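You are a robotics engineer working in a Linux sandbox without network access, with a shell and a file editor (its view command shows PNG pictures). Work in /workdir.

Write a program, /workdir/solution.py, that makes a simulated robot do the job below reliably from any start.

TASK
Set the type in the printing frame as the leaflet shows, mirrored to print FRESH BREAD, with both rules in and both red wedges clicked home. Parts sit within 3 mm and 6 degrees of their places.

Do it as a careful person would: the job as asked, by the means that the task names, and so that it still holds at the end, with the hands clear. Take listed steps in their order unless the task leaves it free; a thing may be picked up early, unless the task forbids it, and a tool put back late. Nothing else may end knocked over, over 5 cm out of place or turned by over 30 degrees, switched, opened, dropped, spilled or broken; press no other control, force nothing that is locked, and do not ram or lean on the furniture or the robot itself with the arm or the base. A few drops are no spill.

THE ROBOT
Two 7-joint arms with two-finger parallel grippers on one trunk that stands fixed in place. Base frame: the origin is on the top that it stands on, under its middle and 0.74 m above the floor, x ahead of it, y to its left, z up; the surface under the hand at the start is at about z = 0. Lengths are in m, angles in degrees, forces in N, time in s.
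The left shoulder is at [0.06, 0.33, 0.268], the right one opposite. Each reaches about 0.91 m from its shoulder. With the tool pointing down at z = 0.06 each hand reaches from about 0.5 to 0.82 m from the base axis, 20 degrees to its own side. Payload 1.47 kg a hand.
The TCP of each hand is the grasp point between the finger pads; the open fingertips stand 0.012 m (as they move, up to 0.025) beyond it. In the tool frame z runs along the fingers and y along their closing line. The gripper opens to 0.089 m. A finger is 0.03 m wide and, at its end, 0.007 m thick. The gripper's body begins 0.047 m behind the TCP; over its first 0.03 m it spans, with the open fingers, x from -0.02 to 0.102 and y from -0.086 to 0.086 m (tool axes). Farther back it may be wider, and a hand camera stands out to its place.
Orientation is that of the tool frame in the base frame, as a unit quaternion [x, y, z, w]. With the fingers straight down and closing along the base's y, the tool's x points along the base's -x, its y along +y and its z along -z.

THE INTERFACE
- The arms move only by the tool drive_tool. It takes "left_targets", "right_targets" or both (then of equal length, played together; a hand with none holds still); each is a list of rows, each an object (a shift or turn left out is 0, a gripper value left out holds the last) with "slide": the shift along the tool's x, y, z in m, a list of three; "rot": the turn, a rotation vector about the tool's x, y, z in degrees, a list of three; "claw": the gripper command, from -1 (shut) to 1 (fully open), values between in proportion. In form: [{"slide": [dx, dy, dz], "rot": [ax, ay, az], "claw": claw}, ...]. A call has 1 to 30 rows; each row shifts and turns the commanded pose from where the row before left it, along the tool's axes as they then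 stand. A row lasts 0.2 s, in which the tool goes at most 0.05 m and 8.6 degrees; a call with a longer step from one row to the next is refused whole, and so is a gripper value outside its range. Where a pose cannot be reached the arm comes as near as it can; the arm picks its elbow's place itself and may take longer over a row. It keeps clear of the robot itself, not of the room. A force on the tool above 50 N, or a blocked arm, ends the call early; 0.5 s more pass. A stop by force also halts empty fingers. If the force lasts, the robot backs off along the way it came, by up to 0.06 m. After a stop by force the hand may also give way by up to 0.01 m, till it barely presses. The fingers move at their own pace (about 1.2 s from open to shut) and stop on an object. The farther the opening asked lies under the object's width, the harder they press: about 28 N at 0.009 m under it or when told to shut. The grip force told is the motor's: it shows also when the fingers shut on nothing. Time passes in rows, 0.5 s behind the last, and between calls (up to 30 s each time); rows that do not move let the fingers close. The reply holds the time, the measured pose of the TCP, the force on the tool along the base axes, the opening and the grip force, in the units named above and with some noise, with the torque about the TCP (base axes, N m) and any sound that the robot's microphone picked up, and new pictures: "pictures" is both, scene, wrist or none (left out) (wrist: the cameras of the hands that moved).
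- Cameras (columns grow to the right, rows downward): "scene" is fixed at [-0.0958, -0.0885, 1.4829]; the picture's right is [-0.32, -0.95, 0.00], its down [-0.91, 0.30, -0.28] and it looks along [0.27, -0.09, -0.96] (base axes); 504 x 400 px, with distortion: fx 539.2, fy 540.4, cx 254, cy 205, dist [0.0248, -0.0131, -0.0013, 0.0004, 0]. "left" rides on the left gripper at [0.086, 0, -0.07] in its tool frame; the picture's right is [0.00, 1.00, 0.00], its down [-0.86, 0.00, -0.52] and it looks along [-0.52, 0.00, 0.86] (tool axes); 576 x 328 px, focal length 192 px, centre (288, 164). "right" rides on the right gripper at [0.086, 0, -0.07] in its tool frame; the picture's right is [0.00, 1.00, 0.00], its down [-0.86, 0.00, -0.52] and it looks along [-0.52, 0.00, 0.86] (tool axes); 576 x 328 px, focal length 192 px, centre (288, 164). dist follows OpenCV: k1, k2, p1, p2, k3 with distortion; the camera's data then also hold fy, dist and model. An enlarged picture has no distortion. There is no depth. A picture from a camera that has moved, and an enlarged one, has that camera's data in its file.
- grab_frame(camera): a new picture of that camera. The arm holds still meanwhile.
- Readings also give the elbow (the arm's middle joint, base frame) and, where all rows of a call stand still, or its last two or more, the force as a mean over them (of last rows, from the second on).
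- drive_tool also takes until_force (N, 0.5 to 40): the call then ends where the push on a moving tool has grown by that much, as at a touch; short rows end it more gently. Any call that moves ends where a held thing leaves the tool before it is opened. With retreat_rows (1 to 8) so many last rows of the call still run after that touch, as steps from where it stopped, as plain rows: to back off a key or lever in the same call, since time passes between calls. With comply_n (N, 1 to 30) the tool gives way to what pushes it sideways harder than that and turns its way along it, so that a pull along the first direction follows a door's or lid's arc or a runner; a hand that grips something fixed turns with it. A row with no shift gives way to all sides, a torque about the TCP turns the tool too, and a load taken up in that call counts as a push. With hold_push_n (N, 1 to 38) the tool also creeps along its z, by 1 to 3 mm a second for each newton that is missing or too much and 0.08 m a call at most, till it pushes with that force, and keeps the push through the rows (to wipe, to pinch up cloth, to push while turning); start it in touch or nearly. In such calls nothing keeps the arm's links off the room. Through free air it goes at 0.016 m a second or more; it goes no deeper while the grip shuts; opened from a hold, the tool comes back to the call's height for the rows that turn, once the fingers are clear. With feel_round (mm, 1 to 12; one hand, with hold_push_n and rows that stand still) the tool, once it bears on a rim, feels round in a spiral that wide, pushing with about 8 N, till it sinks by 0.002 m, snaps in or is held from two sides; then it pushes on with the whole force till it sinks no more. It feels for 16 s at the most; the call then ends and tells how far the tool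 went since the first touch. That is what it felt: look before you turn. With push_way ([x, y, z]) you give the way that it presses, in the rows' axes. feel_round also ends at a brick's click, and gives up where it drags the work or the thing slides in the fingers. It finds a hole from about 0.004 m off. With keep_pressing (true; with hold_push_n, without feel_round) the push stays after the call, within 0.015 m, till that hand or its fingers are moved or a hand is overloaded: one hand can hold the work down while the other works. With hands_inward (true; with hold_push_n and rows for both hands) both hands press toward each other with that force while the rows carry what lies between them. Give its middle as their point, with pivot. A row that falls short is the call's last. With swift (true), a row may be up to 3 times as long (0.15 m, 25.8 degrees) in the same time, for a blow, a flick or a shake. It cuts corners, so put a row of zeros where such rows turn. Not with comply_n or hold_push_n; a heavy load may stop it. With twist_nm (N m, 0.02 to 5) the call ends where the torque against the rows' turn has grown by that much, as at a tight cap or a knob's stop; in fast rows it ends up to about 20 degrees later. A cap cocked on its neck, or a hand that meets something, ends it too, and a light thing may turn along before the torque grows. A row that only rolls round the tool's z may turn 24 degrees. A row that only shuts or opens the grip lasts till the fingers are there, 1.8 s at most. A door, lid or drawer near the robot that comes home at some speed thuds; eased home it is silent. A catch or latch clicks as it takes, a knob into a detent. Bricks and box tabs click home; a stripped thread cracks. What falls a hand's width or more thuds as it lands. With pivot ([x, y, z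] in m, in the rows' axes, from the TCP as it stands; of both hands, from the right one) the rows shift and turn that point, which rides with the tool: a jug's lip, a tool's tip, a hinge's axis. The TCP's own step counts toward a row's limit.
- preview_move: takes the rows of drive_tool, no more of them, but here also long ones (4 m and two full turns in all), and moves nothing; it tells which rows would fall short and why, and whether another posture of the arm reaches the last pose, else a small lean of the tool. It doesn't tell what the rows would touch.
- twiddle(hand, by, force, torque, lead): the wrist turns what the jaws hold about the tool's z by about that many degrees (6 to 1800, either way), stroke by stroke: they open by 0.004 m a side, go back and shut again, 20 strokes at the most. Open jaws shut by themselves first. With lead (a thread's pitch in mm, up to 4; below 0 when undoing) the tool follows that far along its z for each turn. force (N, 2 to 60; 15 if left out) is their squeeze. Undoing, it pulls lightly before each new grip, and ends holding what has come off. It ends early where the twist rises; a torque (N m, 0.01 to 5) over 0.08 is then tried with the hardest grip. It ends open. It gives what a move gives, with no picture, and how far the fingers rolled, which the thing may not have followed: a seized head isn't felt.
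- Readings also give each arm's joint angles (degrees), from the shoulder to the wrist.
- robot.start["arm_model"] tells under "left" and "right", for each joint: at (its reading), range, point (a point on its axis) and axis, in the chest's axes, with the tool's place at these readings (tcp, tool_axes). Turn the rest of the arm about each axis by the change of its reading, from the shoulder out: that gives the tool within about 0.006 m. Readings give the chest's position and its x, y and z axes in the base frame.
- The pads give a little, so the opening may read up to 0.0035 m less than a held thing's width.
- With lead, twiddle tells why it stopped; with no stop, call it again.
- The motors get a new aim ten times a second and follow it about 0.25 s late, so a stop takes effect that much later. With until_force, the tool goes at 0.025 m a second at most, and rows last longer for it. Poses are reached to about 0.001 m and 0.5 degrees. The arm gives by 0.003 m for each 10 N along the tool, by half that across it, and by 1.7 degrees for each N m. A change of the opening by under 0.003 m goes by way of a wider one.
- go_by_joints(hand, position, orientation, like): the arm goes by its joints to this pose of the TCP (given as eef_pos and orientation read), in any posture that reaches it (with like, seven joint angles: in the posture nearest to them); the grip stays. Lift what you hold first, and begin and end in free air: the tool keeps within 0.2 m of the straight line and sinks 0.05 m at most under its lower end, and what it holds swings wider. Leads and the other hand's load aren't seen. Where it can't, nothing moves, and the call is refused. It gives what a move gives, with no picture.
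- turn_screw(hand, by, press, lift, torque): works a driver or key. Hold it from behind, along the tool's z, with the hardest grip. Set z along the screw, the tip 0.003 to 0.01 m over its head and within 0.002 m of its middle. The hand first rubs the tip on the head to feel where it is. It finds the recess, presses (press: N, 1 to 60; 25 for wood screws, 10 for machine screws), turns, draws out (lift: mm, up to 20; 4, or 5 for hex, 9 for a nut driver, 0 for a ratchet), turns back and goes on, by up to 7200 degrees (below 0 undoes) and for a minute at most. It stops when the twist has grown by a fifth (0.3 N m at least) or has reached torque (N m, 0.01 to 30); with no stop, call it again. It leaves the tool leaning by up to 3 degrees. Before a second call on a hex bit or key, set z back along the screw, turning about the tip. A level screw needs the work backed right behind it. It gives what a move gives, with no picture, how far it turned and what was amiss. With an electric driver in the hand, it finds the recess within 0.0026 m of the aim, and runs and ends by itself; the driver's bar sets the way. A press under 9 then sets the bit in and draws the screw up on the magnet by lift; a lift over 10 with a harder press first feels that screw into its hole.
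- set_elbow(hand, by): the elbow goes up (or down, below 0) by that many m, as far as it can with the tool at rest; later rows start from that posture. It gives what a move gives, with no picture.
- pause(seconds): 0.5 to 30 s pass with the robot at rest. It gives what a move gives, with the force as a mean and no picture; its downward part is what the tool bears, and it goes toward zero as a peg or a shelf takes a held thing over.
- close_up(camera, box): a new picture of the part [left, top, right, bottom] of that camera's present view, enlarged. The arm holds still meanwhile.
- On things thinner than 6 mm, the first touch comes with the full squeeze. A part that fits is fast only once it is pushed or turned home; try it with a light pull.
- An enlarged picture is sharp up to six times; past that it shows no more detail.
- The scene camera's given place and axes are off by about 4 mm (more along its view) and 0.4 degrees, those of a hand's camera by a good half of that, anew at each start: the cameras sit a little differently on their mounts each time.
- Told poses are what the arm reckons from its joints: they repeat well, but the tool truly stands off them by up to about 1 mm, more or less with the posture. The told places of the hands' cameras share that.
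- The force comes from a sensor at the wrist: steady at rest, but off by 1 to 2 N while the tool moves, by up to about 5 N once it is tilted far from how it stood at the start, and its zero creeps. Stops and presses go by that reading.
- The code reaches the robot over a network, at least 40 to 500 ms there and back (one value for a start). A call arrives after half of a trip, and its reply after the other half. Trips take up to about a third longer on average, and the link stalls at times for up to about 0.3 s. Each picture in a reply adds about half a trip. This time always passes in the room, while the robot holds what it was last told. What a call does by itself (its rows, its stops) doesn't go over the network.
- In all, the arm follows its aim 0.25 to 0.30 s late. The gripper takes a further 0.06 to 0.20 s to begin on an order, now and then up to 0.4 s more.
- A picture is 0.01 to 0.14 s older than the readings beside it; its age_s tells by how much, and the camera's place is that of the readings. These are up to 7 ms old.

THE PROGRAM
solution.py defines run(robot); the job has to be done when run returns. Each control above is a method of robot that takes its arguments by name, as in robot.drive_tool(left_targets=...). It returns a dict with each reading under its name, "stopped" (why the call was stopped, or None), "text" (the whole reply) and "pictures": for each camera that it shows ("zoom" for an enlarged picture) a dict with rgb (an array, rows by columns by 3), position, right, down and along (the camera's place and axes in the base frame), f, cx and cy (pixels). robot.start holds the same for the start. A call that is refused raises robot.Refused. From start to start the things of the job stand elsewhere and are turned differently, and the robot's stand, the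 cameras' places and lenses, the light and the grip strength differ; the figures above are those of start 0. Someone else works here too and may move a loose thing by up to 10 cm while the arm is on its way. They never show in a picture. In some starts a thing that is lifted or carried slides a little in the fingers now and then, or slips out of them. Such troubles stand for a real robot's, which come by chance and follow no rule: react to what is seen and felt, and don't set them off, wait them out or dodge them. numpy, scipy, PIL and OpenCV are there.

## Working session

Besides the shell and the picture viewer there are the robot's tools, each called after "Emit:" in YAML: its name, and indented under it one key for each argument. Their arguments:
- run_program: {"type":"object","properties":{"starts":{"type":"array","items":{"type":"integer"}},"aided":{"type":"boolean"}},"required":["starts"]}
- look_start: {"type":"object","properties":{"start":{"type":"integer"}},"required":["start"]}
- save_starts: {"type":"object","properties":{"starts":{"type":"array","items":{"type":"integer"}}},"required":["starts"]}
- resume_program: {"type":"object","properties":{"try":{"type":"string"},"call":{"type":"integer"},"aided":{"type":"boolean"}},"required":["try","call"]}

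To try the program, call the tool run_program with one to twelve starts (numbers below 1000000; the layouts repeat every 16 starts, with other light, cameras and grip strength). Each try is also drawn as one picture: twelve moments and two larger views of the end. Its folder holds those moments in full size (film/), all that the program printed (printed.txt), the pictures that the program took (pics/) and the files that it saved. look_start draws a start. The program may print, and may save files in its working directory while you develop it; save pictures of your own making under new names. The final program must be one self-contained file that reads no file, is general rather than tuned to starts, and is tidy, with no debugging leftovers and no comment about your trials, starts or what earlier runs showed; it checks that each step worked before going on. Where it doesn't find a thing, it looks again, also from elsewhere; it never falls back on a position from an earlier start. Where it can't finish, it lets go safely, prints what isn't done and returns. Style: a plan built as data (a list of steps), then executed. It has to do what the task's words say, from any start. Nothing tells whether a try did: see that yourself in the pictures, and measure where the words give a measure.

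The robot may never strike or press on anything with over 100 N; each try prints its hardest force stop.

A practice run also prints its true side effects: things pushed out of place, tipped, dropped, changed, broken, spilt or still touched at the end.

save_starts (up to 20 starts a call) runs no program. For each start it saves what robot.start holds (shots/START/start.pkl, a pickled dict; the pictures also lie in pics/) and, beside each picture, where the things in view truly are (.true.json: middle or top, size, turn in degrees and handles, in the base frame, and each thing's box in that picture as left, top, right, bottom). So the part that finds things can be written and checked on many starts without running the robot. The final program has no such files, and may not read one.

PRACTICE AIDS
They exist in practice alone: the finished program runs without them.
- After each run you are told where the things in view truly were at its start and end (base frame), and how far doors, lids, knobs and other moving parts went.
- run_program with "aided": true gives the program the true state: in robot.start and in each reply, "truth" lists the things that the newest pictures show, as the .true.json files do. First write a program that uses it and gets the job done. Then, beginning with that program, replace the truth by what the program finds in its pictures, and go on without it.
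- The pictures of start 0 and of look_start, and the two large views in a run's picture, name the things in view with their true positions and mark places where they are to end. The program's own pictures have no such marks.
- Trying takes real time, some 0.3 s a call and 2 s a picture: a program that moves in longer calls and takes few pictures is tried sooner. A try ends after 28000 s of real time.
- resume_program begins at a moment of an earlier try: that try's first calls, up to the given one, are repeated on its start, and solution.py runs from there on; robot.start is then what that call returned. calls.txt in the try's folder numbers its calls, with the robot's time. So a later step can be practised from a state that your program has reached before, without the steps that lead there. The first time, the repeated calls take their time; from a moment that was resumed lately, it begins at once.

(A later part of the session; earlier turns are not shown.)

```bash
cd /workdir/dev; sed -n 285,405p p6_job.py
```

```text
            like, pose, kind = best_of((*read_fallen(views, kind, spot), kind) for kind in kinds)
            if like > 0.75:
                self.table.note(kind, pose)

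    def doubts(self, view):
        """The known parts that may have been misread, or that something seems to lie on."""
        return ([part for part in self.table.loose if self.surplus(part.kind) > 0]
                + [part for part in self.table.set.values()
                   if part.kind in GLYPHS and likeness(view, part.kind, part.pose) < 0.55])

    def scan(self, arm, cells, wary=False):
        """Looks over the cells of the table that are in sight, window by window; returns the others.

        When wary, it takes in all of them, and reckons with parts that have fallen over or were misread.
        """
        table, view = self.table, arm.outlook(self.table.tall())
        patches = cells[:, None] + np.c_[centred(0.056, 0.056), np.zeros(4)]
        pixels = view.project(patches)
        usable = (view.sees(patches.reshape(-1, 3)).reshape(-1, 4).all(1)
                  & (np.linalg.norm(cells[:, :2] - view.eye[:2], axis=1) < 1.1 * view.eye[2]))
        span = arm.size * np.clip(0.14 / view.eye[2], 1 / 3, 1)
        lows = np.array(list(product(np.linspace(0, 1, 13), repeat=2))) * (arm.size - span)
        within = usable & ((pixels.min(1) > lows[:, None]) & (pixels.max(1) < lows[:, None] + span)).all(2)
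        unseen, suspects = np.ones(len(cells), bool), []
        while (wary or self.missing()) and (within & unseen).sum(1).max() >= min(6, 1 + unseen.sum() // 60):
            best = (within & unseen).sum(1).argmax()
            view = arm.enlarge(np.r_[lows[best], lows[best] + span], table.tall())
            table.views.append(view)
            low, high = cells[within[best], :2].min(0), cells[within[best], :2].max(0)
            area = (low + high) / 2, (high - low) / 2 + 0.02
            doubted = self.doubts(view) if wary else []
            fresh = (spot for spot in spots_in(view, *area) if not table.known(view.eye, *spot, doubted))
            for sort, point in islice(fresh, 8):
                if wary and sort == 'wedge':
                    suspects.append((sort, point))
                else:
                    self.identify(arm, sort, table.ground_under(view.eye, point))
            suspects += lumps_in(view, *area, table.parts(*doubted) + [mark_box(table.frame)]) if wary else []
            unseen &= ~within[best]
        suspects.sort(key=lambda spot: distance(spot[1], cells.mean(0)))
        unknown = (spot for spot in suspects if not table.known(view.eye, *spot, table.set.values()))
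        for sort, point in islice(unknown, 4):
            self.examine(sort, table.ground_under(view.eye, point))
        return cells[unseen]

    def find_parts(self, near=None):
        """Looks from one place after another until no part is missing, first about the spot near."""
        grid = np.array(list(product(np.arange(-0.125, 0.7, 0.025), np.arange(-0.85, 0.86, 0.025), [0.022])))
        reach = np.min([np.linalg.norm(grid[:, :2] - arm.shoulder, axis=1) for arm in self.arms], 0)
        if near is not None:
            self.table.forget(near)
            cells = grid[(reach > 0.09) & (np.linalg.norm(grid[:, :2] - near[:2], axis=1) < 0.14)]
            for arm in self.visit(self.viewpoints(self.arms, pose_of((*near[:2], 0)))):
                self.scan(arm, cells, wary=True)
                if not self.missing():
                    return
            self.examine('type', self.table.ground(near))
        for aside in (0, 10):
            cells = grid[(reach > 0.09) & (reach < 0.62)]
            stops = [(arm, self.lookout(arm, bearing + aside, radius, height))
                     for group in LOOKOUTS for arm in self.inmost_first() for bearing, radius, height in group]
            for arm in self.visit(stop for stop in stops if self.missing()
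                                  and any(distance(cell, stop[1]) < 0.3 for cell in cells)):
                cells = self.scan(arm, cells, wary=aside > 0 or near is not None)
        if self.missing():
            raise Lost('not found: ' + ', '.join(self.missing()))

    # ------------------------------------------------------------ choosing a way

    def grasps(self, part, lying, turns, pitches, makeshifts=((),)):
        """The ways to grip a part in some pose and nothing else, as moves without an end."""
        moves = []
        for spin in (0, 180) if part.kind in ('rule', 'wedge') else (0,):
            pose = levelled(part.kind, lying) @ pose_of(yaw=spin)
            for turn, pitch, makeshift in product(turns, pitches, makeshifts):
                hold = Hold(part.kind, face_of(pose), turn, pitch, *makeshift)
                if hold.width < 0.06 and self.fingers_fit(part, hold, pose):
                    moves += [Move(self.strain(arm, pose @ hold.tool, hold.width + SPARE, part), arm, part, hold, pose)
                              for arm in self.arms]
        return easiest_first(moves)

    def fingers_fit(self, part, hold, pose):
        """Whether the fingers can go round a part and close on it without touching anything else."""
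        fingers = [finger for spare in (-0.004, SPARE) for finger in finger_boxes(pose @ hold.tool, hold.width + spare)]
        return clearance(fingers, self.table.low(part)) > -0.001

    def moves(self, grasps, end):
        """The grasps that can also put their part at the end."""
        return easiest_first(
            replace(move, end=end, strain=move.strain + self.strain(move.arm, end @ move.hold.closed,
                                                                    move.hold.width + 0.006, move.part))
            for move in grasps)

    def doable(self, moves):
        """The first of the moves that its arm agrees to, or None."""
        refused = set()
        for move in islice((move for move in moves if (move.arm, move.hold) not in refused), 12):
            self.make_way(move.arm)
            first, last = move.start @ move.hold.tool, move.end @ move.hold.closed
            if not self.route(move.arm, behind(first, HOVER), [first]):
                refused.add((move.arm, move.hold))
            elif self.route(move.arm, raised(last, HOVER), [last]):
                return move
        return None

    def bare_spots(self, part, face, goal):
        """Poses for a part on the bare table, those on its way to the goal first."""
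        spots = sorted((spot for spot in product(np.arange(0.14, 0.5, 0.03), np.arange(-0.54, 0.55, 0.03))
                        if all(distance(spot, arm.shoulder) > 0.23 for arm in self.arms)),
                       key=lambda spot: distance(spot, part.pose) + distance(spot, goal))
        pose, size = laid(part.kind, face)
        for spot, yaw in product(spots, range(0, 360, 45)):
            ground = pose_of((*spot, 0), yaw)
            others = self.table.tall() + [other for other in self.table.low(part) if other is not self.table.top]
            if (clearance([part_box(part.kind, ground @ pose)], others) > 0.025
                    and self.table.bare(ground, size[:2] / 2 + 0.015)):
                yield ground @ pose

    def leads_on(self, part, rest, goal):
        """Whether a part would be easy to take to the goal from a resting place, or else to turn up."""
        if face_of(rest) == 'foot':
```

```bash
cd /workdir/dev; cat p4_arm.py p7_plan.py tail.py d.py
```

```text
# ---------------------------------------------------------------- the arms

DOWN = np.diag([-1.0, 1.0, -1.0, 1.0])      # the tool pointing down, closing along y
WIDEST = 0.0888
BEARING, RADIUS, HEIGHT, TWIST = range(4)   # the first entries of a stance; three of lean follow


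class Trouble(Exception):
    """Something did not go as it should, maybe leaving a part astray about some spot."""

    def __init__(self, message, spot=None):
        super().__init__(message)
        self.spot = spot


class Lost(Trouble):
    """A part is nowhere to be seen."""


def gap_between(a, b):
    """How far two poses lie apart, in m and in degrees."""
    step = offset_of(inverse(a) @ b)
    return float(np.linalg.norm(step[:3])), float(np.degrees(np.linalg.norm(step[3:])))


def rows_along(poses, stride, turn=8.0):
    """The rows of drive_tool that lead straight from each pose to the next."""
    rows = []
    for a, b in zip(poses, poses[1:]):
        length, angle = gap_between(a, b)
        count = int(max(1, np.ceil(length / stride), np.ceil(angle / turn)))
        between = [nudge(offset_of(inverse(a) @ b) * i / count) for i in range(count + 1)]
        steps = [offset_of(inverse(p) @ q) for p, q in zip(between, between[1:])]
        rows += [{'slide': step[:3].tolist(), 'rot': np.degrees(step[3:]).tolist()} for step in steps]
    return rows


class Arm:
    """One arm with its readings, its moves and its camera."""

    def __init__(self, robot, side):
        self.robot, self.side = robot, side
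        self.sign = 1 if side == 'left' else -1
        self.shoulder = np.array(robot.start['arm_model'][side]['point'][0][:2])
        self.clicked = False        # whether a click was heard since this was last cleared
        self.note(robot.start)
        self.plain = robot.start['pictures'][side]
        self.camera = inverse(self.tool) @ View(self.plain).told
        self.size = np.array(self.plain['rgb'].shape[1::-1])
        self.mount = np.eye(4)      # how the camera sits off its told place
        self.load = None            # the part in the fingers, with its pose in the tool frame

    def note(self, reply):
        self.reply = reply
        self.tool = pose_of(reply[self.side + '_eef_pos'])
        self.tool[:3, :3] = Rotation.from_quat(reply[self.side + '_orientation']).as_matrix()
        self.opening = reply[self.side + '_grip_width']
        self.clicked |= any(line.startswith('heard') and ('snap' in line or 'click' in line)
                            for line in reply.get('text', '').splitlines())
        joints = reply[self.side + '_joint angles']
        self.roll = self.sign * joints[6]
        self.swivel = abs(joints[2])        # how far the elbow has wandered out of the arm's upright plane

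    def stance(self, tool=None):
        """A tool pose as bearing and radius from the shoulder, height, twist against the bearing, and lean."""
        near = self.roll if tool is None else 0.0
        tool = self.tool if tool is None else tool
        x, y = tool[:2, 3] - self.shoulder
        bearing, yaw = np.degrees(np.arctan2(y, x)), yaw_of(tool)
        lean = offset_of(inverse(pose_of(yaw=yaw) @ DOWN) @ tool)[3:]
        return np.r_[bearing, np.hypot(x, y), tool[2, 3], near + wrap(yaw - bearing - 180 - near), np.degrees(lean)]

    def tool_at(self, stance):
        bearing, radius, height, twist, *lean = stance
        spot = carry(pose_of((*self.shoulder, height), bearing), (radius, 0, 0))
        return pose_of(spot, bearing + 180 + twist) @ DOWN @ nudge(np.r_[0, 0, 0, np.radians(lean)])

    def swing(self, stances):
        """The tool poses on the way through some stances, the first left out; closer together with a load."""
        stride, turn = (0.025, 6.0) if self.load else (0.04, 7.5)
        poses = []
        for a, b in zip(stances, stances[1:]):
            change = b - a
            length = np.linalg.norm([np.radians(change[BEARING]) * max(a[RADIUS], b[RADIUS]), *change[1:3]])
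            angle = np.linalg.norm([change[BEARING] + change[TWIST], *change[4:]])
            count = int(np.ceil(max(length / stride, angle / turn, abs(change[TWIST]) / (1.5 * turn))))
            poses += [self.tool_at(a + change * (i + 1) / count) for i in range(count)]
        return poses

    def drive(self, rows, **options):
        """Plays rows; tells whether they ran to their end."""
        for first in range(0, len(rows), 30):
            self.note(self.robot.drive_tool(**{self.side + '_targets': rows[first:first + 30]}, **options))
            if self.reply['stopped']:
                return False
        return True

    def follow(self, poses, stride=0.048, **options):
        return self.drive(rows_along([self.tool, *poses], stride), **options)

    def rise(self, height):
        self.follow([shifted(self.tool, (0, 0, height))], 0.008)

    def settle(self, tool, slack=(0.001, 0.001, 0.001, 0.6), tries=3):
        """Works off what the joints' play leaves of the way to a pose, along the tool's x, y, z and in turn."""
        limits = np.r_[slack[:3], np.radians([0.6, 0.6, slack[3]])]
        for _ in range(tries):
            error = offset_of(inverse(self.tool) @ tool)
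            if (np.abs(error) <= limits).all():
                break
            self.follow([self.tool @ nudge(np.where(np.abs(error) > 0.6 * limits, 0.7 * error, 0))], 0.004)

    def reaches(self, poses):
        """Whether the arm could go through these poses from where it is."""
        keep = np.unique(np.linspace(0, len(poses) - 1, 30).round().astype(int))
        rows = rows_along([self.tool] + [poses[i] for i in keep], 4.0, 180.0)
        try:
            return 'short' not in self.robot.preview_move(**{self.side + '_targets': rows})['text']
        except self.robot.Refused:
            return False

    def straighten(self):
        """Brings the elbow back over the line from the shoulder to the hand, which stays where it is."""
        bearing, _, _, twist = self.stance()[:4]
        try:
            self.note(self.robot.go_by_joints(
                hand=self.side, position=self.tool[:3, 3].tolist(),
                orientation=Rotation.from_matrix(self.tool[:3, :3]).as_quat().tolist(),
                like=[-self.sign * bearing, -20, 0, 115, 0, 90, self.sign * twist]))
        except self.robot.Refused:
            pass        # the arm can go on working as it stands

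    def open_to(self, opening):
        self.drive([{'claw': float(np.clip(2 * opening / WIDEST - 1, -1, 1))}])

    def boxes(self, tool, opening):
        """The room that the gripper, its load and the forearm take."""
        wrist = carry(tool, (0, 0, -0.25))
        x, y = self.shoulder - wrist[:2]
        forearm = box(pose_of(wrist, np.degrees(np.arctan2(y, x))), (-0.04, -0.06, -0.045), (0.3, 0.06, 0.05))
        load = [part_box(self.load.kind, tool @ self.load.pose)] if self.load else []
        return gripper_boxes(tool, opening) + load, forearm

    def outlook(self, screens=()):
        """The camera's present view, for working out where things will show."""
        view = View(self.plain, screens=gripper_boxes(self.tool, self.opening)[:-1] + list(screens))
        view.camera = self.tool @ self.camera @ self.mount
        return view

    def enlarge(self, window, screens=()):
        reply = self.robot.close_up(camera=self.side, box=[int(round(edge)) for edge in window])
        return View(reply['pictures']['zoom'], self.mount, self.outlook(screens).screens)

    def look(self, points, screens=()):
        """An enlarged picture of the part of the camera's view that holds these points."""
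        pixels = np.clip(self.outlook().project(points), 0, self.size)
        span = self.size * np.clip((np.ptp(pixels, axis=0) / self.size).max(), 1 / 6, 1)
        low = np.clip((pixels.min(0) + pixels.max(0) - span) / 2, 0, self.size - span)
        return self.enlarge(np.r_[low, low + span], screens)


# ---------------------------------------------------------------- the plan


@dataclass(frozen=True)
class Step:
    name: str
    action: Callable
    arguments: tuple = ()


def places_in_order():
    """The leaflet's order: each row from the right, so that it prints mirrored; the wedges; the rules."""
    letters, wedges, rules = [], [], []
    for side, word in (('far', 'FRESH'), ('near', 'BREAD')):
        left, right = POCKETS[side + ' row'][:2]
        edge = right - END_GAP + LETTER_GAP
        for kind in word:
            edge -= LETTER_GAP + SIZES[kind][0]
            letters.append(Place(kind, side + ' row', edge + SIZES[kind][0] / 2))
        wedges.append(Place('wedge', side + ' row', (left + edge) / 2))
        rules.append(Place('rule', side + ' rule', float(np.mean(POCKETS[side + ' rule'][:2]))))
    return letters + wedges + rules


def make_plan(job):
    return [
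        Step('raise the hands', job.clear_hands),
        Step('find the frame', job.find_frame),
        *(Step(f'calibrate the {arm.side} camera', job.calibrate, (arm,)) for arm in job.arms),
        Step('find the parts', job.find_parts),
        *(Step(f'set {place}', job.set_part, (place,)) for place in job.places),
        Step('check the whole frame', job.proofread),
        Step('take the hands away', job.clear_hands),
    ]


def run(robot):
    job = Job(robot, places_in_order())
    plan = make_plan(job)
    for number, step in enumerate(plan):
        try:
            step.action(*step.arguments)
        except (Trouble, robot.Refused) as error:
            print(f'Cannot {step.name}: {error}.')
            print('Not done: ' + '; '.join(step.name for step in plan[number:]) + '.')
            for action in (job.unload, partial(job.unload, tries=0), job.clear_hands):
                with suppress(Trouble, robot.Refused):
                    action()
            return
    print('FRESH BREAD is set and locked.')


# ================================================================ development logging
import pickle, sys, time, traceback
np.set_printoptions(precision=2, suppress=True, linewidth=220, legacy='1.25')
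_LOG = {'fits': [], 'job': None}
_out = open('log.txt', 'w')
def _p(*a):
    print(*a, file=_out); _out.flush()
_print = print
def print(*a, **k):
    _print(*a, **k)
    if 'file' not in k: _print('##', *a, file=_out)
def _fmt(x):
    if isinstance(x, np.ndarray) and x.shape == (4, 4): return '<%.4f %.4f %.4f y%.1f t%.1f>' % (*x[:3, 3], yaw_of(x), tilt_of(x))
    if isinstance(x, Arm): return x.side
    if isinstance(x, Move): return 'Move(%.1f %s %s %s %s)' % (x.strain, x.arm.side, x.hold, _fmt(x.start), _fmt(x.end))
    if isinstance(x, Part): return 'Part(%s %s)' % (x.kind, _fmt(x.pose))
    if isinstance(x, (tuple, list)): return '(' + ', '.join(map(_fmt, x[:6])) + ')'
    if callable(x): return 'fn'
    if isinstance(x, float): return '%.4f' % x
    return str(x)
def _trace(cls, name, enter=False):
    f = getattr(cls, name)
    def g(self, *a, **k):
        if enter: _p('>', name, _fmt(a), 't=%.0f cpu=%.0f' % (max(x.reply['clock'] for x in _LOG['job'].arms), time.process_time()), 'sw', [round(x.swivel) for x in _LOG['job'].arms])
        r = f(self, *a, **k)
        if not enter or r is not None: _p('  <', name, '' if enter else _fmt(a), '->', _fmt(r))
        return r
    setattr(cls, name, g)
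for _n in ('pick', 'insert', 'put_down', 'find_parts', 'set_part', 'calibrate', 'examine', 'proofread'): _trace(Job, _n, True)
for _n in ('identify', 'sits_well'): _trace(Job, _n)
_init = Job.__init__
def _init2(self, robot, *a):
    _init(self, robot, *a); _LOG['job'] = self
Job.__init__ = _init2
_cal = calibrate
def calibrate(s, f):
    m, p = _cal(s, f); d = offset_of(m)
    _p('   mount', len(s), d[:3] * 1000, np.degrees(d[3:]), 'frame', _fmt(p), 'res', [tuple(np.round(offset_of(inverse(p) @ t @ m @ x)[:3] * 1000, 1)) for t, x in s], 'leaflet', _fmt(_LOG['job'].table.leaflet))
    return m, p
def _logged(f):
    def g(view, kind, guess, freedom, *a, **k):
        pose, sup = f(view, kind, guess, freedom, *a, **k)
        who = sys._getframe(1).f_code.co_name
        if who.startswith(('sight', 'shows')):
            d = offset_of(inverse(guess) @ pose); _p('    fit', who, kind, 'pic', view.number, d[:3] * 1000, np.degrees(d[3:]), 'sup %.2f' % sup)
            _LOG['fits'].append((who, kind, view.number, guess, pose, sup))
        return pose, sup
    return g
fit, best_fit = _logged(fit), _logged(best_fit)
_rf = read_fallen
def read_fallen(views, kind, spot):
    del _SK[:]; s, p = _rf(views, kind, spot)
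    _p('    fallen', kind, [v.number for v in views], '%.3f' % s, face_of(p), _fmt(footing(kind, p)), '|', ', '.join('%s %.3f t%.0f' % (face_of(q), x, tilt_of(footing(kind, q))) for x, q in sorted(_SK, key=lambda r: -r[0])[:7]))
    _LOG['fits'].append(('fallen', kind, [v.number for v in views], spot, p, s))
    return s, p
_SK = []
_fs = fit_sketch
def fit_sketch(views, kind, guess, *a, **k):
    s, p = _fs(views, kind, guess, *a, **k)
    _SK.append((s, p))
    if 'height' in k and 'rocking' not in k: _p('    sketch', kind, [v.number for v in views], k, '%.3f' % s, face_of(p), _fmt(footing(kind, p)))
    return s, p
_enl = Arm.enlarge
_PICS = []
def _enl2(self, *a, **k):
    v = _enl(self, *a, **k); v.number = len(_PICS)
    _PICS.append(dict(jpg=cv2.imencode('.png', v.rgb.astype(np.uint8))[1], told=v.told, mount=self.mount, f=v.f, centre=v.centre, screens=v.screens, tool=self.tool.copy(), opening=self.opening, who=[sys._getframe(i).f_code.co_name for i in (1, 2)]))
    return v
Arm.enlarge = _enl2
_drive = Arm.drive
def _drive2(self, rows, **o):
    r = _drive(self, rows, **o)
    extra = [l for l in self.reply['text'].split('\n') if not l.startswith(('clock', 'left_', 'right_', 'chest', 'stopped in row'))and l.strip() and 'joints allow' not in l]
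    if o or not r or extra:
        _p('    drive', len(rows), {k: v for k, v in o.items() if k != 'push_way'}, _fmt(self.tool), 'F', self.reply[self.side + '_contact_force'], 'w', self.opening, (self.reply['stopped'] or '').replace('stopped in ', '').replace('the force on the tool changed by as much as was asked', 'TOUCH').split('; the comm')[0][:110], extra or '')
    return r
Arm.drive = _drive2
_settle = Arm.settle
def _settle2(self, tool, *a):
    t = self.reply['clock']; _settle(self, tool, *a); d = offset_of(inverse(tool) @ self.tool)
    if a: _p('    settle', d[:3] * 1000, np.degrees(d[3:]), '%.1fs' % (self.reply['clock'] - t))
Arm.settle = _settle2
_reaches = Arm.reaches
def _reaches2(self, poses):
    r = _reaches(self, poses)
    key = (self.side, tuple(self.stance(poses[-1]).round(1)))
    if not r and key != _LOG.get('last'): _p('    unreachable', self.side, self.stance()[:4], '->', self.stance(poses[-1]))
    _LOG['last'] = key
    return r
Arm.reaches = _reaches2
_straighten = Arm.straighten
def _straighten2(self):
    j, t = self.reply[self.side + '_joint angles'], self.reply['clock']; _straighten(self)
    _p('    straighten', self.side, j, '->', self.reply[self.side + '_joint angles'], '%.1fs' % (self.reply['clock'] - t), self.reply['stopped'])
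Arm.straighten = _straighten2
_route = Job.route
def _route2(self, arm, tool, beyond=(), **k):
    r = _route(self, arm, tool, beyond, **k)
    if r is not None and arm.load and max(p[2, 3] for p in r) > 0.11: _p('    HIGH CARRY', max(p[2, 3] for p in r), arm.stance()[:4], '->', arm.stance(tool)[:4])
    return r
Job.route = _route2
_run = run
def run(robot):
    try:
        _run(robot)
    except Exception:
        _p(traceback.format_exc()); raise
    finally:
        t = _LOG['job'].table
        pickle.dump(dict(pics=_PICS, fits=_LOG['fits'], frame=t.frame, leaflet=t.leaflet, loose=[(p.kind, p.pose) for p in t.loose], set=[(k.kind, k.pocket, k.x, p.pose) for k, p in t.set.items()]), open('dump.pkl', 'wb'))
from all import *
import pickle,glob,v
np.set_printoptions(precision=2, suppress=True, linewidth=220, legacy='1.25')
def dump(run): return pickle.load(open(f'/workdir/runs/{run}/dump.pkl','rb'))
def view_of(p):
    t=p['told']; w=View(dict(rgb=cv2.imdecode(p['jpg'],-1),position=t[:3,3],right=t[:3,0],down=t[:3,1],along=t[:3,2],f=p['f'],cx=p['centre'][0]+.5,cy=p['centre'][1]+.5),p['mount'],p['screens']); return w
def overlay(view,kind,pose,k=2,others=()):
    im=cv2.resize(view.rgb.astype(np.uint8),None,fx=k,fy=k,interpolation=cv2.INTER_CUBIC)
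    if pose is not None:
        e=visible_edges(view,kind,pose,others)
        for q in (view.project(carry(pose,e.points))+.5)*k-.5: cv2.circle(im,tuple(np.round(q*16).astype(int)),20,(0,255,0),-1,cv2.LINE_AA,4)
    return im
def show(run,nums,path='/tmp/a.png',cols=2,scale=0.6):
    D=dump(run); ims=[]
    for n in nums:
        f=[x for x in D['fits'] if x[2]==n]; w=view_of(D['pics'][n])
        ims.append(overlay(w,f[-1][1],f[-1][4]) if f else overlay(w,None,None))
    v.montage(ims,cols,path,scale,nums)
if __name__=='__main__':
    import sys; show(sys.argv[1],list(map(int,sys.argv[2].split(','))),cols=int(sys.argv[3]) if len(sys.argv)>3 else 2,scale=float(sys.argv[4]) if len(sys.argv)>4 else 0.6)
```

```bash
cd /workdir/dev; sed -n 1,330p p3_vision.py
```

```text
# ---------------------------------------------------------------- pictures


class View:
    """A picture with its camera, and the boxes that stand between the camera and the table."""

    def __init__(self, picture, mount=np.eye(4), screens=()):
        self.rgb = np.asarray(picture['rgb'], np.float32)
        self.told = np.eye(4)
        axes = np.column_stack([picture[name] for name in ('right', 'down', 'along')])
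        self.told[:3, :3] = Rotation.from_matrix(axes).as_matrix()
        self.told[:3, 3] = picture['position']
        self.camera = self.told @ mount
        self.f = picture['f']
        self.centre = np.array([picture['cx'], picture['cy']]) - 0.5
        self.screens = list(screens)

    @property
    def eye(self):
        return self.camera[:3, 3]

    def project(self, points, camera=None):
        camera = self.camera if camera is None else camera
        local = (np.asarray(points, float) - camera[:3, 3]) @ camera[:3, :3]
        return self.centre + self.f * local[..., :2] / np.maximum(local[..., 2:], 1e-3)

    def sees(self, points, others=(), margin=0.001):
        points = np.atleast_2d(points)
        pixels = self.project(points)
        inside = ((pixels > 2) & (pixels < np.array(self.rgb.shape[1::-1]) - 3)).all(1)
        return inside & ~hidden(self.eye, points, self.screens + list(others), margin)

    def pixel_size(self, point):
        return float(np.linalg.norm(point - self.eye)) / self.f

    def sample(self, image, pixels):
        pixels = pixels.astype(np.float32)
        return cv2.remap(image, pixels[..., 0], pixels[..., 1], cv2.INTER_LINEAR,
                         borderMode=cv2.BORDER_REPLICATE)

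    def flatten(self, pose, half, step, image=None):
        """The colours on the xy plane of a pose (rows along its y), and the points they stand for."""
        image = self.rgb if image is None else image
        xs, ys = (np.arange(-round(h / step), round(h / step) + 1) * step for h in half)
        points = carry(pose, np.stack(np.broadcast_arrays(xs[None], ys[:, None], 0.0), -1))
        blur = max(0.3, 0.4 * step / self.pixel_size(pose[:3, 3]))
        return self.sample(cv2.GaussianBlur(image, (0, 0), blur), self.project(points)), points


def warmth(rgb):
    return (rgb[..., 0] - rgb[..., 2]) / (rgb[..., 0] + rgb[..., 2] + 30)


def redness(rgb):
    red, green, blue = np.moveaxis(np.log(rgb + 10), -1, 0)
    return red - green - np.maximum(green - blue, 0)


def woodness(rgb):
    red, green, blue = np.moveaxis(np.log(rgb + 10), -1, 0)
    return 2 * green - red - blue


def yellowness(rgb):
    red, green, blue = np.moveaxis(np.log(rgb + 10), -1, 0)
    return green - blue - 2 * np.abs(red - green)


# ---------------------------------------------------------------- fitting outlines


@dataclass
class Edges:
    """Points on a model's edges. A mix of the colours falls across each, going `outward`."""
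    points: np.ndarray
    ways: np.ndarray
    outward: np.ndarray
    mix: np.ndarray

    def __getitem__(self, keep):
        return Edges(self.points[keep], self.ways[keep], self.outward[keep], self.mix[keep])

    def __add__(self, other):
        return Edges(*(np.vstack([a, b]) for a, b in zip(vars(self).values(), vars(other).values())))


def edges_of(points, ways, outward, mix):
    return Edges(points, ways, outward, np.tile(np.array(mix, float), (len(points), 1)))


WOOD_MIX, RED_MIX, GREY_MIX, YELLOW_MIX = (1, 0, -0.9), (0.7, -1.4, 0.7), (0.33, 0.34, 0.33), (0.2, 0.2, -0.3)


@lru_cache(None)
def ink_loops(kind):
    if kind == 'rule':
        return [centred(*STRIPE)]
    return [np.array([pair.split(',') for pair in loop.split()], float) * 1e-4
            for loop in GLYPHS[kind].split('|')]


@lru_cache(None)
def ink_map(kind):
    image = np.zeros((240, 900), np.uint8)
    cv2.fillPoly(image, [np.round((loop / 2e-4 + [450, 120]) * 16).astype(np.int32)
                         for loop in ink_loops(kind)], 1, shift=4)
    return image


def inked(kind, points):
    columns = np.clip(np.round(points[..., 0] / 2e-4 + 450).astype(int), 0, 899)
    rows = np.clip(np.round(points[..., 1] / 2e-4 + 120).astype(int), 0, 239)
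    return ink_map(kind)[rows, columns] > 0


def at_height(eye, points, z):
    """Where the rays from the eye through the points cross the height z."""
    return eye + (points - eye) * ((z - eye[2]) / (points[..., 2:] - eye[2]))


def behind_ink(kind, eye, points):
    """Whether the rays from the eye through these points meet the raised ink."""
    return np.any([inked(kind, at_height(eye, points, SIZES[kind][2] + z)) for z in np.linspace(0, RELIEF, 3)], 0)


def shows_wood(kind, eye, points):
    """Whether the rays from the eye through these points end on the bare top of the body."""
    width, depth, height = SIZES[kind]
    on_top = (np.abs(at_height(eye, points, height)[..., :2]) < [width / 2, depth / 2]).all(-1)
    return on_top & ~behind_ink(kind, eye, points)


def silhouette(tips, eye, mix):
    """The outline of the convex body with these corners, as seen from the eye."""
    middle = tips.mean(0)
    ahead = unit(middle - eye)
    across = unit(np.cross(ahead, [0.3, 0.5, 0.1]))
    flat = (tips - eye) @ np.array([across, np.cross(ahead, across)]).T / ((tips - eye) @ ahead)[:, None]
    hull = tips[cv2.convexHull(flat.astype(np.float32), returnPoints=False)[:, 0]]
    points, ways = [], []
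    for a, b in zip(hull, np.roll(hull, -1, 0)):
        count = min(40, int(np.linalg.norm(np.cross(b - a, ahead)) / 0.0015))
        points += [a + (b - a) * (i + 1) / (count + 1) for i in range(count)]
        ways += [unit(b - a)] * count
    points, ways = np.array(points), np.array(ways)
    outward = unit(np.cross(ways, points - eye))
    outward *= np.sign(((points - middle) * outward).sum(1))[:, None]
    return edges_of(points, ways, outward, mix)


@lru_cache(None)
def body_corners(kind):
    width, depth, height = SIZES[kind]
    if kind == 'wedge':
        section = [(WEDGE_FOOT[0], 0), (width, WEDGE_FOOT[1]), (width, height - BEVEL), (width - 2 * BEVEL, height)]
    else:
        section = [(width, 0), (width, height)]
    return np.array([[sx * w / 2, sy * depth / 2, z] for w, z in section for sx in (-1, 1) for sy in (-1, 1)])


@lru_cache(None)
def ink_outline(kind):
    spacing, least = (0.003, 6) if kind == 'rule' else (0.0018, 1)
    return along_loops(ink_loops(kind), SIZES[kind][2], spacing, least)


def type_edges(kind, eye):
    """The border of the wood of a letter or rule, as seen from the eye."""
    points, ways, normals = ink_outline(kind)
    turned_away = ((eye - points) * normals).sum(1) < 0
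    ink = edges_of(points + np.outer(turned_away, [0, 0, RELIEF]), ways, -normals, WOOD_MIX)
    body = silhouette(body_corners(kind), eye, WOOD_MIX)
    return (ink[shows_wood(kind, eye, ink.points - 0.0004 * ink.outward)
                & shows_wood(kind, eye, ink.points - 0.001 * ink.outward)]
            + body[~behind_ink(kind, eye, body.points) & ~behind_ink(kind, eye, body.points - 0.0007 * body.outward)])


def wedge_edges(kind, eye):
    return silhouette(body_corners(kind), eye, RED_MIX)


@lru_cache(None)
def frame_outlines():
    width, depth, top = FRAME_SIZE
    pockets = [rectangle(*pocket)[::-1] for pocket in POCKETS.values()]
    return (edges_of(*along_loops(pockets, top, 0.003), GREY_MIX),
            edges_of(*along_loops([centred(width, depth)[::-1]], top - FRAME_BEVEL[1], 0.003), GREY_MIX),
            edges_of(*along_loops([rectangle(*FRAME_MARK)], top, 0.002), YELLOW_MIX))


def frame_edges(_, eye):
    """The rims of the pockets, the outer rim where the table shows beyond it, and the yellow mark."""
    rims, outer, mark = frame_outlines()
    rim_slope, outer_slope = (((eye - e.points) * e.outward).sum(1) / (eye[2] - FRAME_SIZE[2]) for e in (rims, outer))
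    tops, walls = rims[rim_slope < 0.08], rims[rim_slope > 0.2]
    tops.points -= FRAME_BEVEL[0] * tops.outward
    walls.points[:, 2] -= FRAME_BEVEL[1]
    return tops + walls + outer[(outer_slope > 0.1) & (outer_slope < 1.3)] + mark


def visible_edges(view, kind, pose, others=()):
    model = {'wedge': wedge_edges, 'frame': frame_edges}.get(kind, type_edges)
    edges = model(kind, carry(inverse(pose), view.eye))
    return edges[view.sees(carry(pose, edges.points), others, 0.002 if kind == 'frame' else -0.0005)]


def trace(view, edges, pose, reach):
    """Looks across each edge for its step: the pixels found, their normals and the steps' heights."""
    pixels = view.project(carry(pose, edges.points))
    ways = unit(view.project(carry(pose, edges.points + 1e-4 * edges.ways)) - pixels)
    beyond = view.project(carry(pose, edges.points + 1e-4 * edges.outward)) - pixels
    normals = ways[:, ::-1] * [1, -1]
    normals *= np.sign((normals * beyond).sum(1) + 1e-12)[:, None]
    size = view.pixel_size(pose[:3, 3])
    span = max(2.0, reach / size)
    across = np.arange(-np.ceil(span) - 2, np.ceil(span) + 2.1, 0.5)
    lengthwise = np.linspace(-1, 1, 5) * max(1.0, 0.0006 / size)
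    grid = (pixels[:, None, None] + across[:, None, None] * normals[:, None, None]
            + lengthwise[:, None] * ways[:, None, None])
    colours = view.sample(view.rgb, grid.reshape(len(pixels), -1, 2)).reshape(*grid.shape[:3], 3).mean(2)
    profiles = cv2.GaussianBlur((colours * edges.mix[:, None]).sum(2), (7, 1), 1.0)
    falls, across = profiles[:, :-4] - profiles[:, 4:], across[2:-2]
    peaks = (falls[:, 1:-1] >= falls[:, :-2]) & (falls[:, 1:-1] >= falls[:, 2:])
    best = 1 + (peaks * falls[:, 1:-1] * np.exp(-0.5 * (across[1:-1] / span) ** 2)).argmax(1)
    low, top, high = (falls[np.arange(len(best)), best + i] for i in (-1, 0, 1))
    fine = np.clip(0.5 * (high - low) / np.maximum(2 * top - low - high, 1e-6), -1, 1)
    return pixels + (across[best] + 0.5 * fine)[:, None] * normals, normals, top


def fit(view, kind, guess, freedom, reaches=(0.003, 0.002, 0.001, 0.0007), others=(), start=np.eye(4), axes=(0, 1, 2)):
    """Moves a model from its guess until its edges lie on the picture's.

    freedom tells how far the guess may be off: three shifts and three turns along its own axes.
    Returns the pose, and the share of its edges that the picture bears out, along the weakest of the level axes.
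    """
    spread = np.r_[freedom[:3], np.radians(freedom[3:]), 0.0001]
    state, support = np.r_[offset_of(start), 0.0], 0.0      # the last entry is how far edges seem to bleed
    for reach in reaches:
        pose = guess @ nudge(state)
        edges = visible_edges(view, kind, pose, others)
        if len(edges.points) < 16:
            return pose, 0.0
        found, normals, heights = trace(view, edges, pose, reach)
        size = view.pixel_size(pose[:3, 3])
        trust = np.clip(heights / max(8, 0.4 * np.median(heights)), 0, 1)

        def misses(s):
            pixels = view.project(carry(guess @ nudge(s), edges.points))
            return ((pixels - found) * normals).sum(1) * size + s[6]

        for _ in range(4):
            miss = misses(state)
            slopes = np.column_stack([(misses(state + d) - miss) / 1e-6 for d in np.eye(7) * 1e-6])
            weights = trust / (1 + (miss / max(0.3 * reach, 0.4 * size)) ** 2) / max(0.0003, size) ** 2
            normal = slopes.T @ (slopes * weights[:, None]) + np.diag(spread ** -2)
            state = state - np.linalg.solve(normal, slopes.T @ (weights * miss) + state / spread ** 2)
        borne_out = (np.abs(misses(state)) < max(0.0005, 0.8 * size)) & (trust > 0.375)
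        runs, upright = np.abs(edges.ways).argmax(1), np.abs(pose[2, :3]).argmax()
        support = min(borne_out[runs == axis].sum() / max(8, (runs == axis).sum()) for axis in set(axes) - {upright})
    return guess @ nudge(state), float(support)


def best_fit(view, kind, guess, freedom, shifts, pitches=(0,), **options):
    """Fits a part from starts that are shifted along its row and rocked, until one is convincing."""
    best, highest = (guess, 0.0), -np.inf
    for pitch, x in product(pitches, shifts):
        pose, support = fit(view, kind, guess, freedom, start=shifted(rocked(pitch, 0.015), (x, 0, 0)), **options)
        like = likeness(view, kind, pose) if kind in GLYPHS else 1.0
        if support + 2 * like > highest + 0.1:
            best, highest = (pose, support), support + 2 * like
            if support > 0.88 and like > 0.8:
                break
    return best


def likeness(view, kind, pose):
    """How well the colours on top of a letter or rule agree with its ink, from -1 to 1."""
    width, depth, height = SIZES[kind]
    rgb, points = view.flatten(pose @ pose_of((0, 0, height)), (width / 2 - 0.001, depth / 2 - 0.001), 0.0005)
    seen = view.sees(points.reshape(-1, 3), margin=-0.0005)
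    wood = shows_wood(kind, carry(inverse(pose), view.eye), carry(inverse(pose), points))
    wood = cv2.GaussianBlur(wood.astype(np.float32), (0, 0), 1.0).ravel()[seen]
    if seen.mean() < 0.6 or wood.std() < 0.05 or np.polyfit(wood, warmth(rgb).ravel()[seen], 1)[0] < 0.05:
        return 0.0      # too little of it shows, or what is dark is a shadow and not blue
    return float(np.nan_to_num(np.corrcoef(wood, (rgb[..., 0] - 0.7 * rgb[..., 2]).ravel()[seen])[0, 1]))


# ---------------------------------------------------------------- finding things

RESTING = (0.01, 0.01, 0.004, 4, 4, 10)
SHIFTS = (0, -0.004, 0.004, -0.008, 0.008, -0.012, 0.012)


def best_of(readings, **options):
    """The reading with the highest score, which comes first in each."""
    return max(readings, key=lambda reading: reading[0], **options)


@lru_cache(None)
def templates(step):
    """Small top views of every letter and of a stretch of rule, all the way round."""
    side = int(0.05 / step) | 1
    ticks = (np.arange(4 * side) - (4 * side - 1) / 2) * step / 4
    plane = np.stack(np.broadcast_arrays(ticks[None], ticks[:, None], 0.0), -1)
    names, masks, shades = [], [], []
    for kind in [*GLYPHS, 'rule']:
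        half = np.minimum(np.array(SIZES[kind][:2]) / 2, 0.024)
        for yaw in np.arange(0, 180, step * 2500) if kind == 'rule' else np.arange(0, 360, step * 5000):
            points = carry(pose_of(yaw=-yaw), plane)
            mask, wood = (cv2.resize(layer.astype(np.float32), (side, side), interpolation=cv2.INTER_AREA)
                          for layer in ((np.abs(points[..., :2]) < half).all(-1), ~inked(kind, points)))
            shade = wood - np.average(wood, weights=mask)
            names.append((kind, yaw))
            masks.append(mask.ravel() / mask.sum())
            shades.append((mask * shade).ravel() / np.sqrt(mask.sum() * (mask * shade ** 2).sum()))
    return side, names, np.array(masks).T, np.array(shades).T


def correlate(rgb, wanted, step):
    """How well each template fits at each wanted pixel of a top view."""
    side, _, masks, shades = templates(step)
    padded = np.pad(warmth(rgb), side // 2, mode='edge')
    patches = np.lib.stride_tricks.sliding_window_view(padded, (side, side))[wanted].reshape(-1, side * side)
    return patches @ shades / np.sqrt(np.maximum(patches ** 2 @ masks - (patches @ masks) ** 2, 0) + 0.03 ** 2)


def match_type(view, spot, reach=0.015):
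    """The likeliest letters or rule near a spot, as (score, kind, pose), best first."""
    step = 0.0015
```

```bash
cd /workdir/dev; sed -n 330,470p p3_vision.py; python3 d.py 032_start233 134,154,166 3 0.5; cut -c1-200 ../runs/032_start233/log.txt | grep -n -B8 -A4 "^## Trouble" | head -70
```

```text
    step = 0.0015
    rgb, points = view.flatten(pose_of(spot + [0, 0, 0.0215]), (reach + 0.026,) * 2, step)
    wanted = np.linalg.norm(points[..., :2] - spot[:2], axis=-1) < reach
    scores = correlate(rgb, wanted, step)
    best = {}
    for index in np.argsort(-scores.max(0))[:60]:
        kind, yaw = templates(step)[1][index]
        x, y, _ = points[wanted][scores[:, index].argmax()]
        best.setdefault(kind, (float(scores[:, index].max()), kind, pose_of((x, y, spot[2]), yaw)))
    return list(best.values())


def read_letter(view, matches):
    """Fits the best matches both ways up; returns the best (likeness, kind, pose, support)."""
    readings = []
    for score, kind, guess in matches[:3]:
        if kind != 'rule' and score > max(0.4, matches[0][0] - 0.15):
            for flip in (0, 180) if kind in 'SH' else (0,):
                pose, support = fit(view, kind, guess @ pose_of(yaw=flip), RESTING)
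                readings.append((likeness(view, kind, pose), kind, pose, support))
    return best_of(readings, default=(0.0, None, None, 0.0))


def blobs(mask, points, least, step):
    """The level rectangles round the patches of a mask, as (middle, length, width, yaw), largest first."""
    count, labels, stats, _ = cv2.connectedComponentsWithStats(mask.astype(np.uint8))
    result = []
    for label in 1 + np.argsort(-stats[1:, cv2.CC_STAT_AREA]):
        if stats[label, cv2.CC_STAT_AREA] * step ** 2 >= least:
            middle, (a, b), yaw = cv2.minAreaRect(points[labels == label][:, :2].astype(np.float32) * 1000)
            result.append((np.array(middle) / 1000, max(a, b) / 1000, min(a, b) / 1000, yaw + 90 * (b > a)))
    return result


def top_view(view, middle, half, step, z):
    """The picture laid flat at a height: colours, their places, and which of them are in sight."""
    rgb, points = view.flatten(pose_of((middle[0], middle[1], z)), half, step)
    return rgb, points, view.sees(points.reshape(-1, 3), margin=0.002).reshape(points.shape[:2])


def spots_in(view, middle, half):
    """Places that look like a wedge ('wedge') or like a letter or rule ('type'), the clearest first."""
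    step = 0.0025
    rgb, points, seen = top_view(view, middle, np.add(half, 0.03), step, 0.0235)
    warm = warmth(rgb)
    busy = cv2.blur(np.abs(warm - cv2.blur(warm, (5, 5))), (7, 7)) > 0.01
    wanted = busy & (cv2.erode(seen.astype(np.uint8), np.ones((11, 11), np.uint8), borderValue=0) > 0)
    scores = np.zeros(wanted.shape, np.float32)
    scores[wanted] = correlate(rgb, wanted, step).max(1, initial=0)
    peaks = (scores >= cv2.dilate(scores, np.ones((15, 15), np.uint8))) & (scores > 0.55)
    return ([('wedge', np.r_[blob[0], 0.0235]) for blob in blobs((redness(rgb) > 0.36) & seen, points, 4e-4, step)]
            + [('type', point) for point in points[peaks][np.argsort(-scores[peaks])]])


def read_rule(view, stretch):
    """Follows a stretch of rule to both its ends; returns (likeness, pose, support)."""
    length, width, height = SIZES['rule']
    step = 0.001
    rgb, points = view.flatten(stretch @ pose_of((0, 0, height + 0.002)), (length + 0.01, 0.025), step)
    seen = view.sees(points.reshape(-1, 3)).reshape(points.shape[:2])
    shade = rgb[..., 0] - 0.7 * rgb[..., 2]
    best = (-np.inf, stretch)
    for yaw in np.arange(-5, 5.1, 1.0):
        turn = cv2.getRotationMatrix2D((shade.shape[1] // 2, shade.shape[0] // 2), yaw, 1)
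        image, known = (cv2.warpAffine(a, turn, shade.shape[::-1]) for a in (shade, seen.astype(np.float32)))
        sides = np.roll(image, 4, 0), np.roll(image, -4, 0)
        stripe = np.clip(np.maximum(*sides) * 0.3 + np.minimum(*sides) * 0.7 - image, -10, 25) * known
        sums = cv2.blur(stripe, (int(STRIPE[0] / step), 1), borderType=cv2.BORDER_CONSTANT)
        row, column = np.unravel_index(sums[18:-18].argmax(), sums[18:-18].shape)
        if sums[row + 18, column] > best[0]:
            shift = (np.array([column, row + 18]) - np.array(shade.shape[::-1]) // 2) * step
            best = (sums[row + 18, column], stretch @ pose_of(yaw=yaw) @ pose_of((*shift, 0)))
    pose, support = best_fit(view, 'rule', best[1], (0.01, 0.01, 0.004, 2, 3, 5), SHIFTS)
    return likeness(view, 'rule', pose), pose, support


def marks_in(view):
    """Yellow patches of about the size of the frame's mark."""
    step = 0.001
    rgb, points, seen = top_view(view, view.eye, (0.4, 0.4), step, FRAME_SIZE[2])
    return [(middle, yaw) for middle, length, width, yaw in blobs((yellowness(rgb) > 0.4) & seen, points, 1.2e-4, step)
            if 0.03 < length < 0.052 and width < 0.018]


def read_frame(view, middle, yaw):
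    """The frame that a yellow mark belongs to, as (pose, support)."""
    behind = pose_of((0, -np.mean(FRAME_MARK[2:]), 0))
    fits = [fit(view, 'frame', pose_of((*middle, 0), yaw + turn) @ behind, (0.01, 0.01, 0.003, 0.3, 0.3, 5),
                (0.006, 0.005, 0.003, 0.002, 0.001)) for turn in (-3, 3, 177, 183)]
    return max(fits, key=lambda result: result[1])


def read_leaflet(view, frame):
    """The middle of the leaflet's foot, where pale paper meets the table behind the frame."""
    step, best = 0.002, (-np.inf, None)
    for yaw in np.arange(-12, 12.1, 1.5):
        area = frame @ pose_of((0, 0.26, 0), yaw)
        rgb, points = view.flatten(area, (0.36, 0.12), step)
        seen = view.sees(points.reshape(-1, 3)).reshape(points.shape[:2])
        pale = np.log(rgb[..., 0] + 10) - 2 * np.maximum(warmth(rgb) - 0.2, 0)
        rise = np.clip(pale[4:] - pale[:-4], -0.25, 0.25) - 0.1
        sums = cv2.blur(rise * (seen[4:] & seen[:-4]), (int(LEAFLET[0] / step), 3), borderType=cv2.BORDER_CONSTANT)
        row, column = np.unravel_index(sums.argmax(), sums.shape)
        if sums[row, column] > best[0]:
            best = (float(sums[row, column]), pose_of((*points[row + 2, column, :2], 0), yaw_of(area)))
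    return best


# ---------------------------------------------------------------- wedges, and parts that have fallen over


def covered(view, points, boxes):
    """Where a top view shows one of the boxes."""
    return hidden(view.eye, at_height(view.eye, points.reshape(-1, 3), 0.0), boxes, 0.002).reshape(points.shape[:2])


def contrast(view, kind, middle, half, step):
    """A top view with wood as 1 and ink as -1, or else red as -1, on 0; its places, and which of them count."""
    rgb, points, seen = top_view(view, middle, half, step, middle[2])
    seen &= ~covered(view, points, view.screens)
    if kind == 'wedge':
        shade = np.clip(-redness(view.rgb) / 0.55, -1, 0)
    else:
        shade = np.clip((woodness(view.rgb) - (np.median(woodness(rgb)[seen]) if seen.any() else 0)) / 0.22, -1, 1)
    return view.flatten(pose_of(middle), half, step, shade.astype(np.float32))[0] * seen, points, seen


def lumps_in(view, middle, half, known):
    """Patches of bare wood outside the known boxes, which may be letters or rules that have fallen over."""
    step = 0.002
    shade, points, _ = contrast(view, 'type', np.r_[middle, 0.015], np.add(half, 0.03), step)
    wood = ((cv2.blur(shade, (3, 3)) > 0.35) & ~covered(view, points, known)).astype(np.uint8)
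    solid = cv2.morphologyEx(wood, cv2.MORPH_OPEN, np.ones((7, 7), np.uint8))
    return [('type', np.r_[blob[0], 0.015]) for blob in blobs(solid, points, 3e-4, step)]


def sketch(kind, pose, eye, middle, shape, step):
    """How a part would show in such a top view."""
    def outline(points):
        flat = (at_height(eye, carry(pose, points), middle[2]) - middle)[:, :2] / step
        return np.round((flat + (np.array(shape[::-1]) - 1) / 2) * 64).astype(np.int32) + 24
59-    fit sight_frame frame pic 99 [ 0.43 -0.2  -0.5 ] [-0.07  0.02 -0.04] sup 0.91
60-    fit shows_seated F pic 100 [-0.82  0.08  0.  ] [-0.18  0.64  0.09] sup 1.00
61-  < sits_well (right, the F in the far row) -> True
62-> set_part (the R in the far row) t=148 cpu=23 sw [18, 27]
63-> find_parts (None) t=148 cpu=23 sw [18, 27]
64-    unreachable right [43.26  0.31  0.09 47.22] -> [-20.29   0.18   0.04  14.32   0.     0.    -0.  ]
65-> pick (Move(2.4 right Hold(kind='R', face='foot', turn=180, pitch=0, slant=0, depth=0.007, slide=0.0) <0.2293 -0.3924 -0.0010 y-6.0 t0.0> <0.2872 -0.0888 0.0080 y-89.8 t0.0>)) t=148 cpu=23 sw [18, 27
66-  < identify (right, type, [ 0.23 -0.39 -0.  ]) -> None
67:## Trouble with the R in the far row: the R is no longer where it was.
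68-> find_parts ([ 0.23 -0.39 -0.  ]) t=153 cpu=23 sw [18, 44]
69-  < identify (right, type, [ 0.3 -0.3  0. ]) -> Part(P <0.3036 -0.3010 0.0025 y-172.9 t3.4>)
70-  < identify (right, type, [ 0.31 -0.43  0.  ]) -> Part(R <0.3122 -0.4337 0.0012 y-3.2 t5.4>)
71-  < identify (right, type, [ 0.3 -0.3  0. ]) -> Part(P <0.3036 -0.3011 0.0026 y-172.9 t3.4>)
--
153-  < insert  -> Part(B <0.2332 -0.1204 0.0087 y-89.8 t0.2>)
154-    fit sight_frame frame pic 132 [-0.1  -0.02 -0.02] [ 0.15  0.02 -0.01] sup 0.97
155-    fit shows_seated B pic 133 [ 0.01  0.28 -0.1 ] [-0.17 -0.42 -0.03] sup 1.00
156-  < sits_well (right, the B in the near row) -> True
157-> set_part (the R in the near row) t=324 cpu=30 sw [8, 59]
158-> find_parts (None) t=324 cpu=30 sw [8, 59]
159-> pick (Move(8.4 right Hold(kind='R', face='foot', turn=90, pitch=24, slant=0, depth=0.007, slide=0.0) <0.4771 -0.3395 -0.0019 y100.5 t0.0> <0.3500 -0.2100 0.0000 y-0.0 t0.0>)) t=324 cpu=30 sw [8, 59]
160-  < identify (right, type, [ 0.48 -0.34 -0.  ]) -> None
161:## Trouble with the R in the near row: the R is no longer where it was.
162-> find_parts ([ 0.48 -0.34 -0.  ]) t=329 cpu=31 sw [8, 17]
163-  < identify (right, type, [ 0.47 -0.34  0.  ]) -> Part(R <0.4744 -0.3377 -0.0004 y100.7 t0.4>)
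164-  < identify (right, type, [ 0.56 -0.43  0.  ]) -> None
165-  < identify (right, type, [ 0.62 -0.44  0.  ]) -> None
--
167-  < identify (right, type, [ 0.55 -0.47  0.  ]) -> None
168-  < identify (right, type, [ 0.62 -0.47  0.  ]) -> None
169-  < identify (right, type, [ 0.56 -0.44  0.  ]) -> None
170-  < identify (right, type, [ 0.62 -0.44  0.  ]) -> None
171-  < identify (right, type, [ 0.59 -0.44  0.  ]) -> None
172-> examine (type, [ 0.31 -0.32  0.  ]) t=334 cpu=35 sw [8, 24]
173-> pick (Move(8.2 right Hold(kind='R', face='foot', turn=90, pitch=24, slant=0, depth=0.007, slide=0.0) <0.4744 -0.3377 -0.0004 y100.7 t0.0> <0.3500 -0.2100 0.0000 y-0.0 t0.0>)) t=334 cpu=35 sw [8, 24]
174-  < identify (right, type, [ 0.47 -0.34 -0.  ]) -> None
175:## Trouble with the R in the near row: the R is no longer where it was.
176-> find_parts ([ 0.47 -0.34 -0.  ]) t=345 cpu=35 sw [8, 16]
177-  < identify (right, type, [ 0.47 -0.34  0.  ]) -> Part(R <0.4746 -0.3376 -0.0005 y100.6 t0.2>)
178-  < identify (right, type, [ 0.55 -0.46  0.  ]) -> None
179-  < identify (right, type, [ 0.56 -0.44  0.  ]) -> None
180-  < identify (right, type, [ 0.62 -0.44  0.  ]) -> None
181-  < identify (right, type, [ 0.59 -0.44  0.  ]) -> None
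182-> examine (type, [ 0.32 -0.32  0.  ]) t=350 cpu=38 sw [8, 26]
183-> pick (Move(8.2 right Hold(kind='R', face='foot', turn=90, pitch=24, slant=0, depth=0.007, slide=0.0) <0.4746 -0.3376 -0.0005 y100.6 t0.0> <0.3500 -0.2100 0.0000 y-0.0 t0.0>)) t=350 cpu=38 sw [8, 26]
184-  < identify (right, type, [ 0.47 -0.34 -0.  ]) -> None
185:## Trouble with the R in the near row: the R is no longer where it was.
186-> find_parts ([ 0.47 -0.34 -0.  ]) t=359 cpu=38 sw [8, 17]
187-  < identify (right, type, [ 0.47 -0.34  0.  ]) -> Part(R <0.4746 -0.3376 -0.0006 y100.6 t0.3>)
188-  < identify (right, type, [ 0.55 -0.46  0.  ]) -> None
189-  < identify (right, type, [ 0.56 -0.44  0.  ]) -> None
190-  < identify (right, type, [ 0.62 -0.44  0.  ]) -> None
191-  < identify (right, type, [ 0.59 -0.44  0.  ]) -> None
192-  < identify (right, type, [ 0.41 -0.28  0.  ]) -> None
193-> examine (type, [ 0.31 -0.32  0.  ]) t=364 cpu=41 sw [8, 30]
194-> pick (Move(8.2 right Hold(kind='R', face='foot', turn=90, pitch=24, slant=0, depth=0.007, slide=0.0) <0.4746 -0.3376 -0.0006 y100.6 t0.0> <0.3500 -0.2100 0.0000 y-0.0 t0.0>)) t=364 cpu=41 sw [8, 30]
195-  < identify (right, type, [ 0.47 -0.34 -0.  ]) -> None
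196:## Trouble with the R in the near row: the R is no longer where it was.
197-> find_parts ([ 0.47 -0.34 -0.  ]) t=373 cpu=41 sw [8, 15]
198-  < identify (right, type, [ 0.47 -0.34  0.  ]) -> Part(R <0.4745 -0.3377 -0.0007 y100.6 t0.2>)
199-  < identify (right, type, [ 0.55 -0.46  0.  ]) -> None
200-  < identify (right, type, [ 0.56 -0.44  0.  ]) -> None
201-  < identify (right, type, [ 0.62 -0.44  0.  ]) -> None
202-  < identify (right, type, [ 0.59 -0.44  0.  ]) -> None
203-  < identify (right, type, [ 0.37 -0.28  0.  ]) -> None
204-  < identify (right, type, [ 0.56 -0.42  0.  ]) -> None
205-> examine (type, [ 0.31 -0.32  0.  ]) t=378 cpu=45 sw [8, 30]
206-> pick (Move(8.2 right Hold(kind='R', face='foot', turn=90, pitch=24, slant=0, depth=0.007, slide=0.0) <0.4745 -0.3377 -0.0007 y100.6 t0.0> <0.3500 -0.2100 0.0000 y-0.0 t0.0>)) t=378 cpu=45 sw [8, 30]
207-  < identify (right, type, [ 0.47 -0.34 -0.  ]) -> None
208:## Trouble with the R in the near row: the R is no longer where it was.
```

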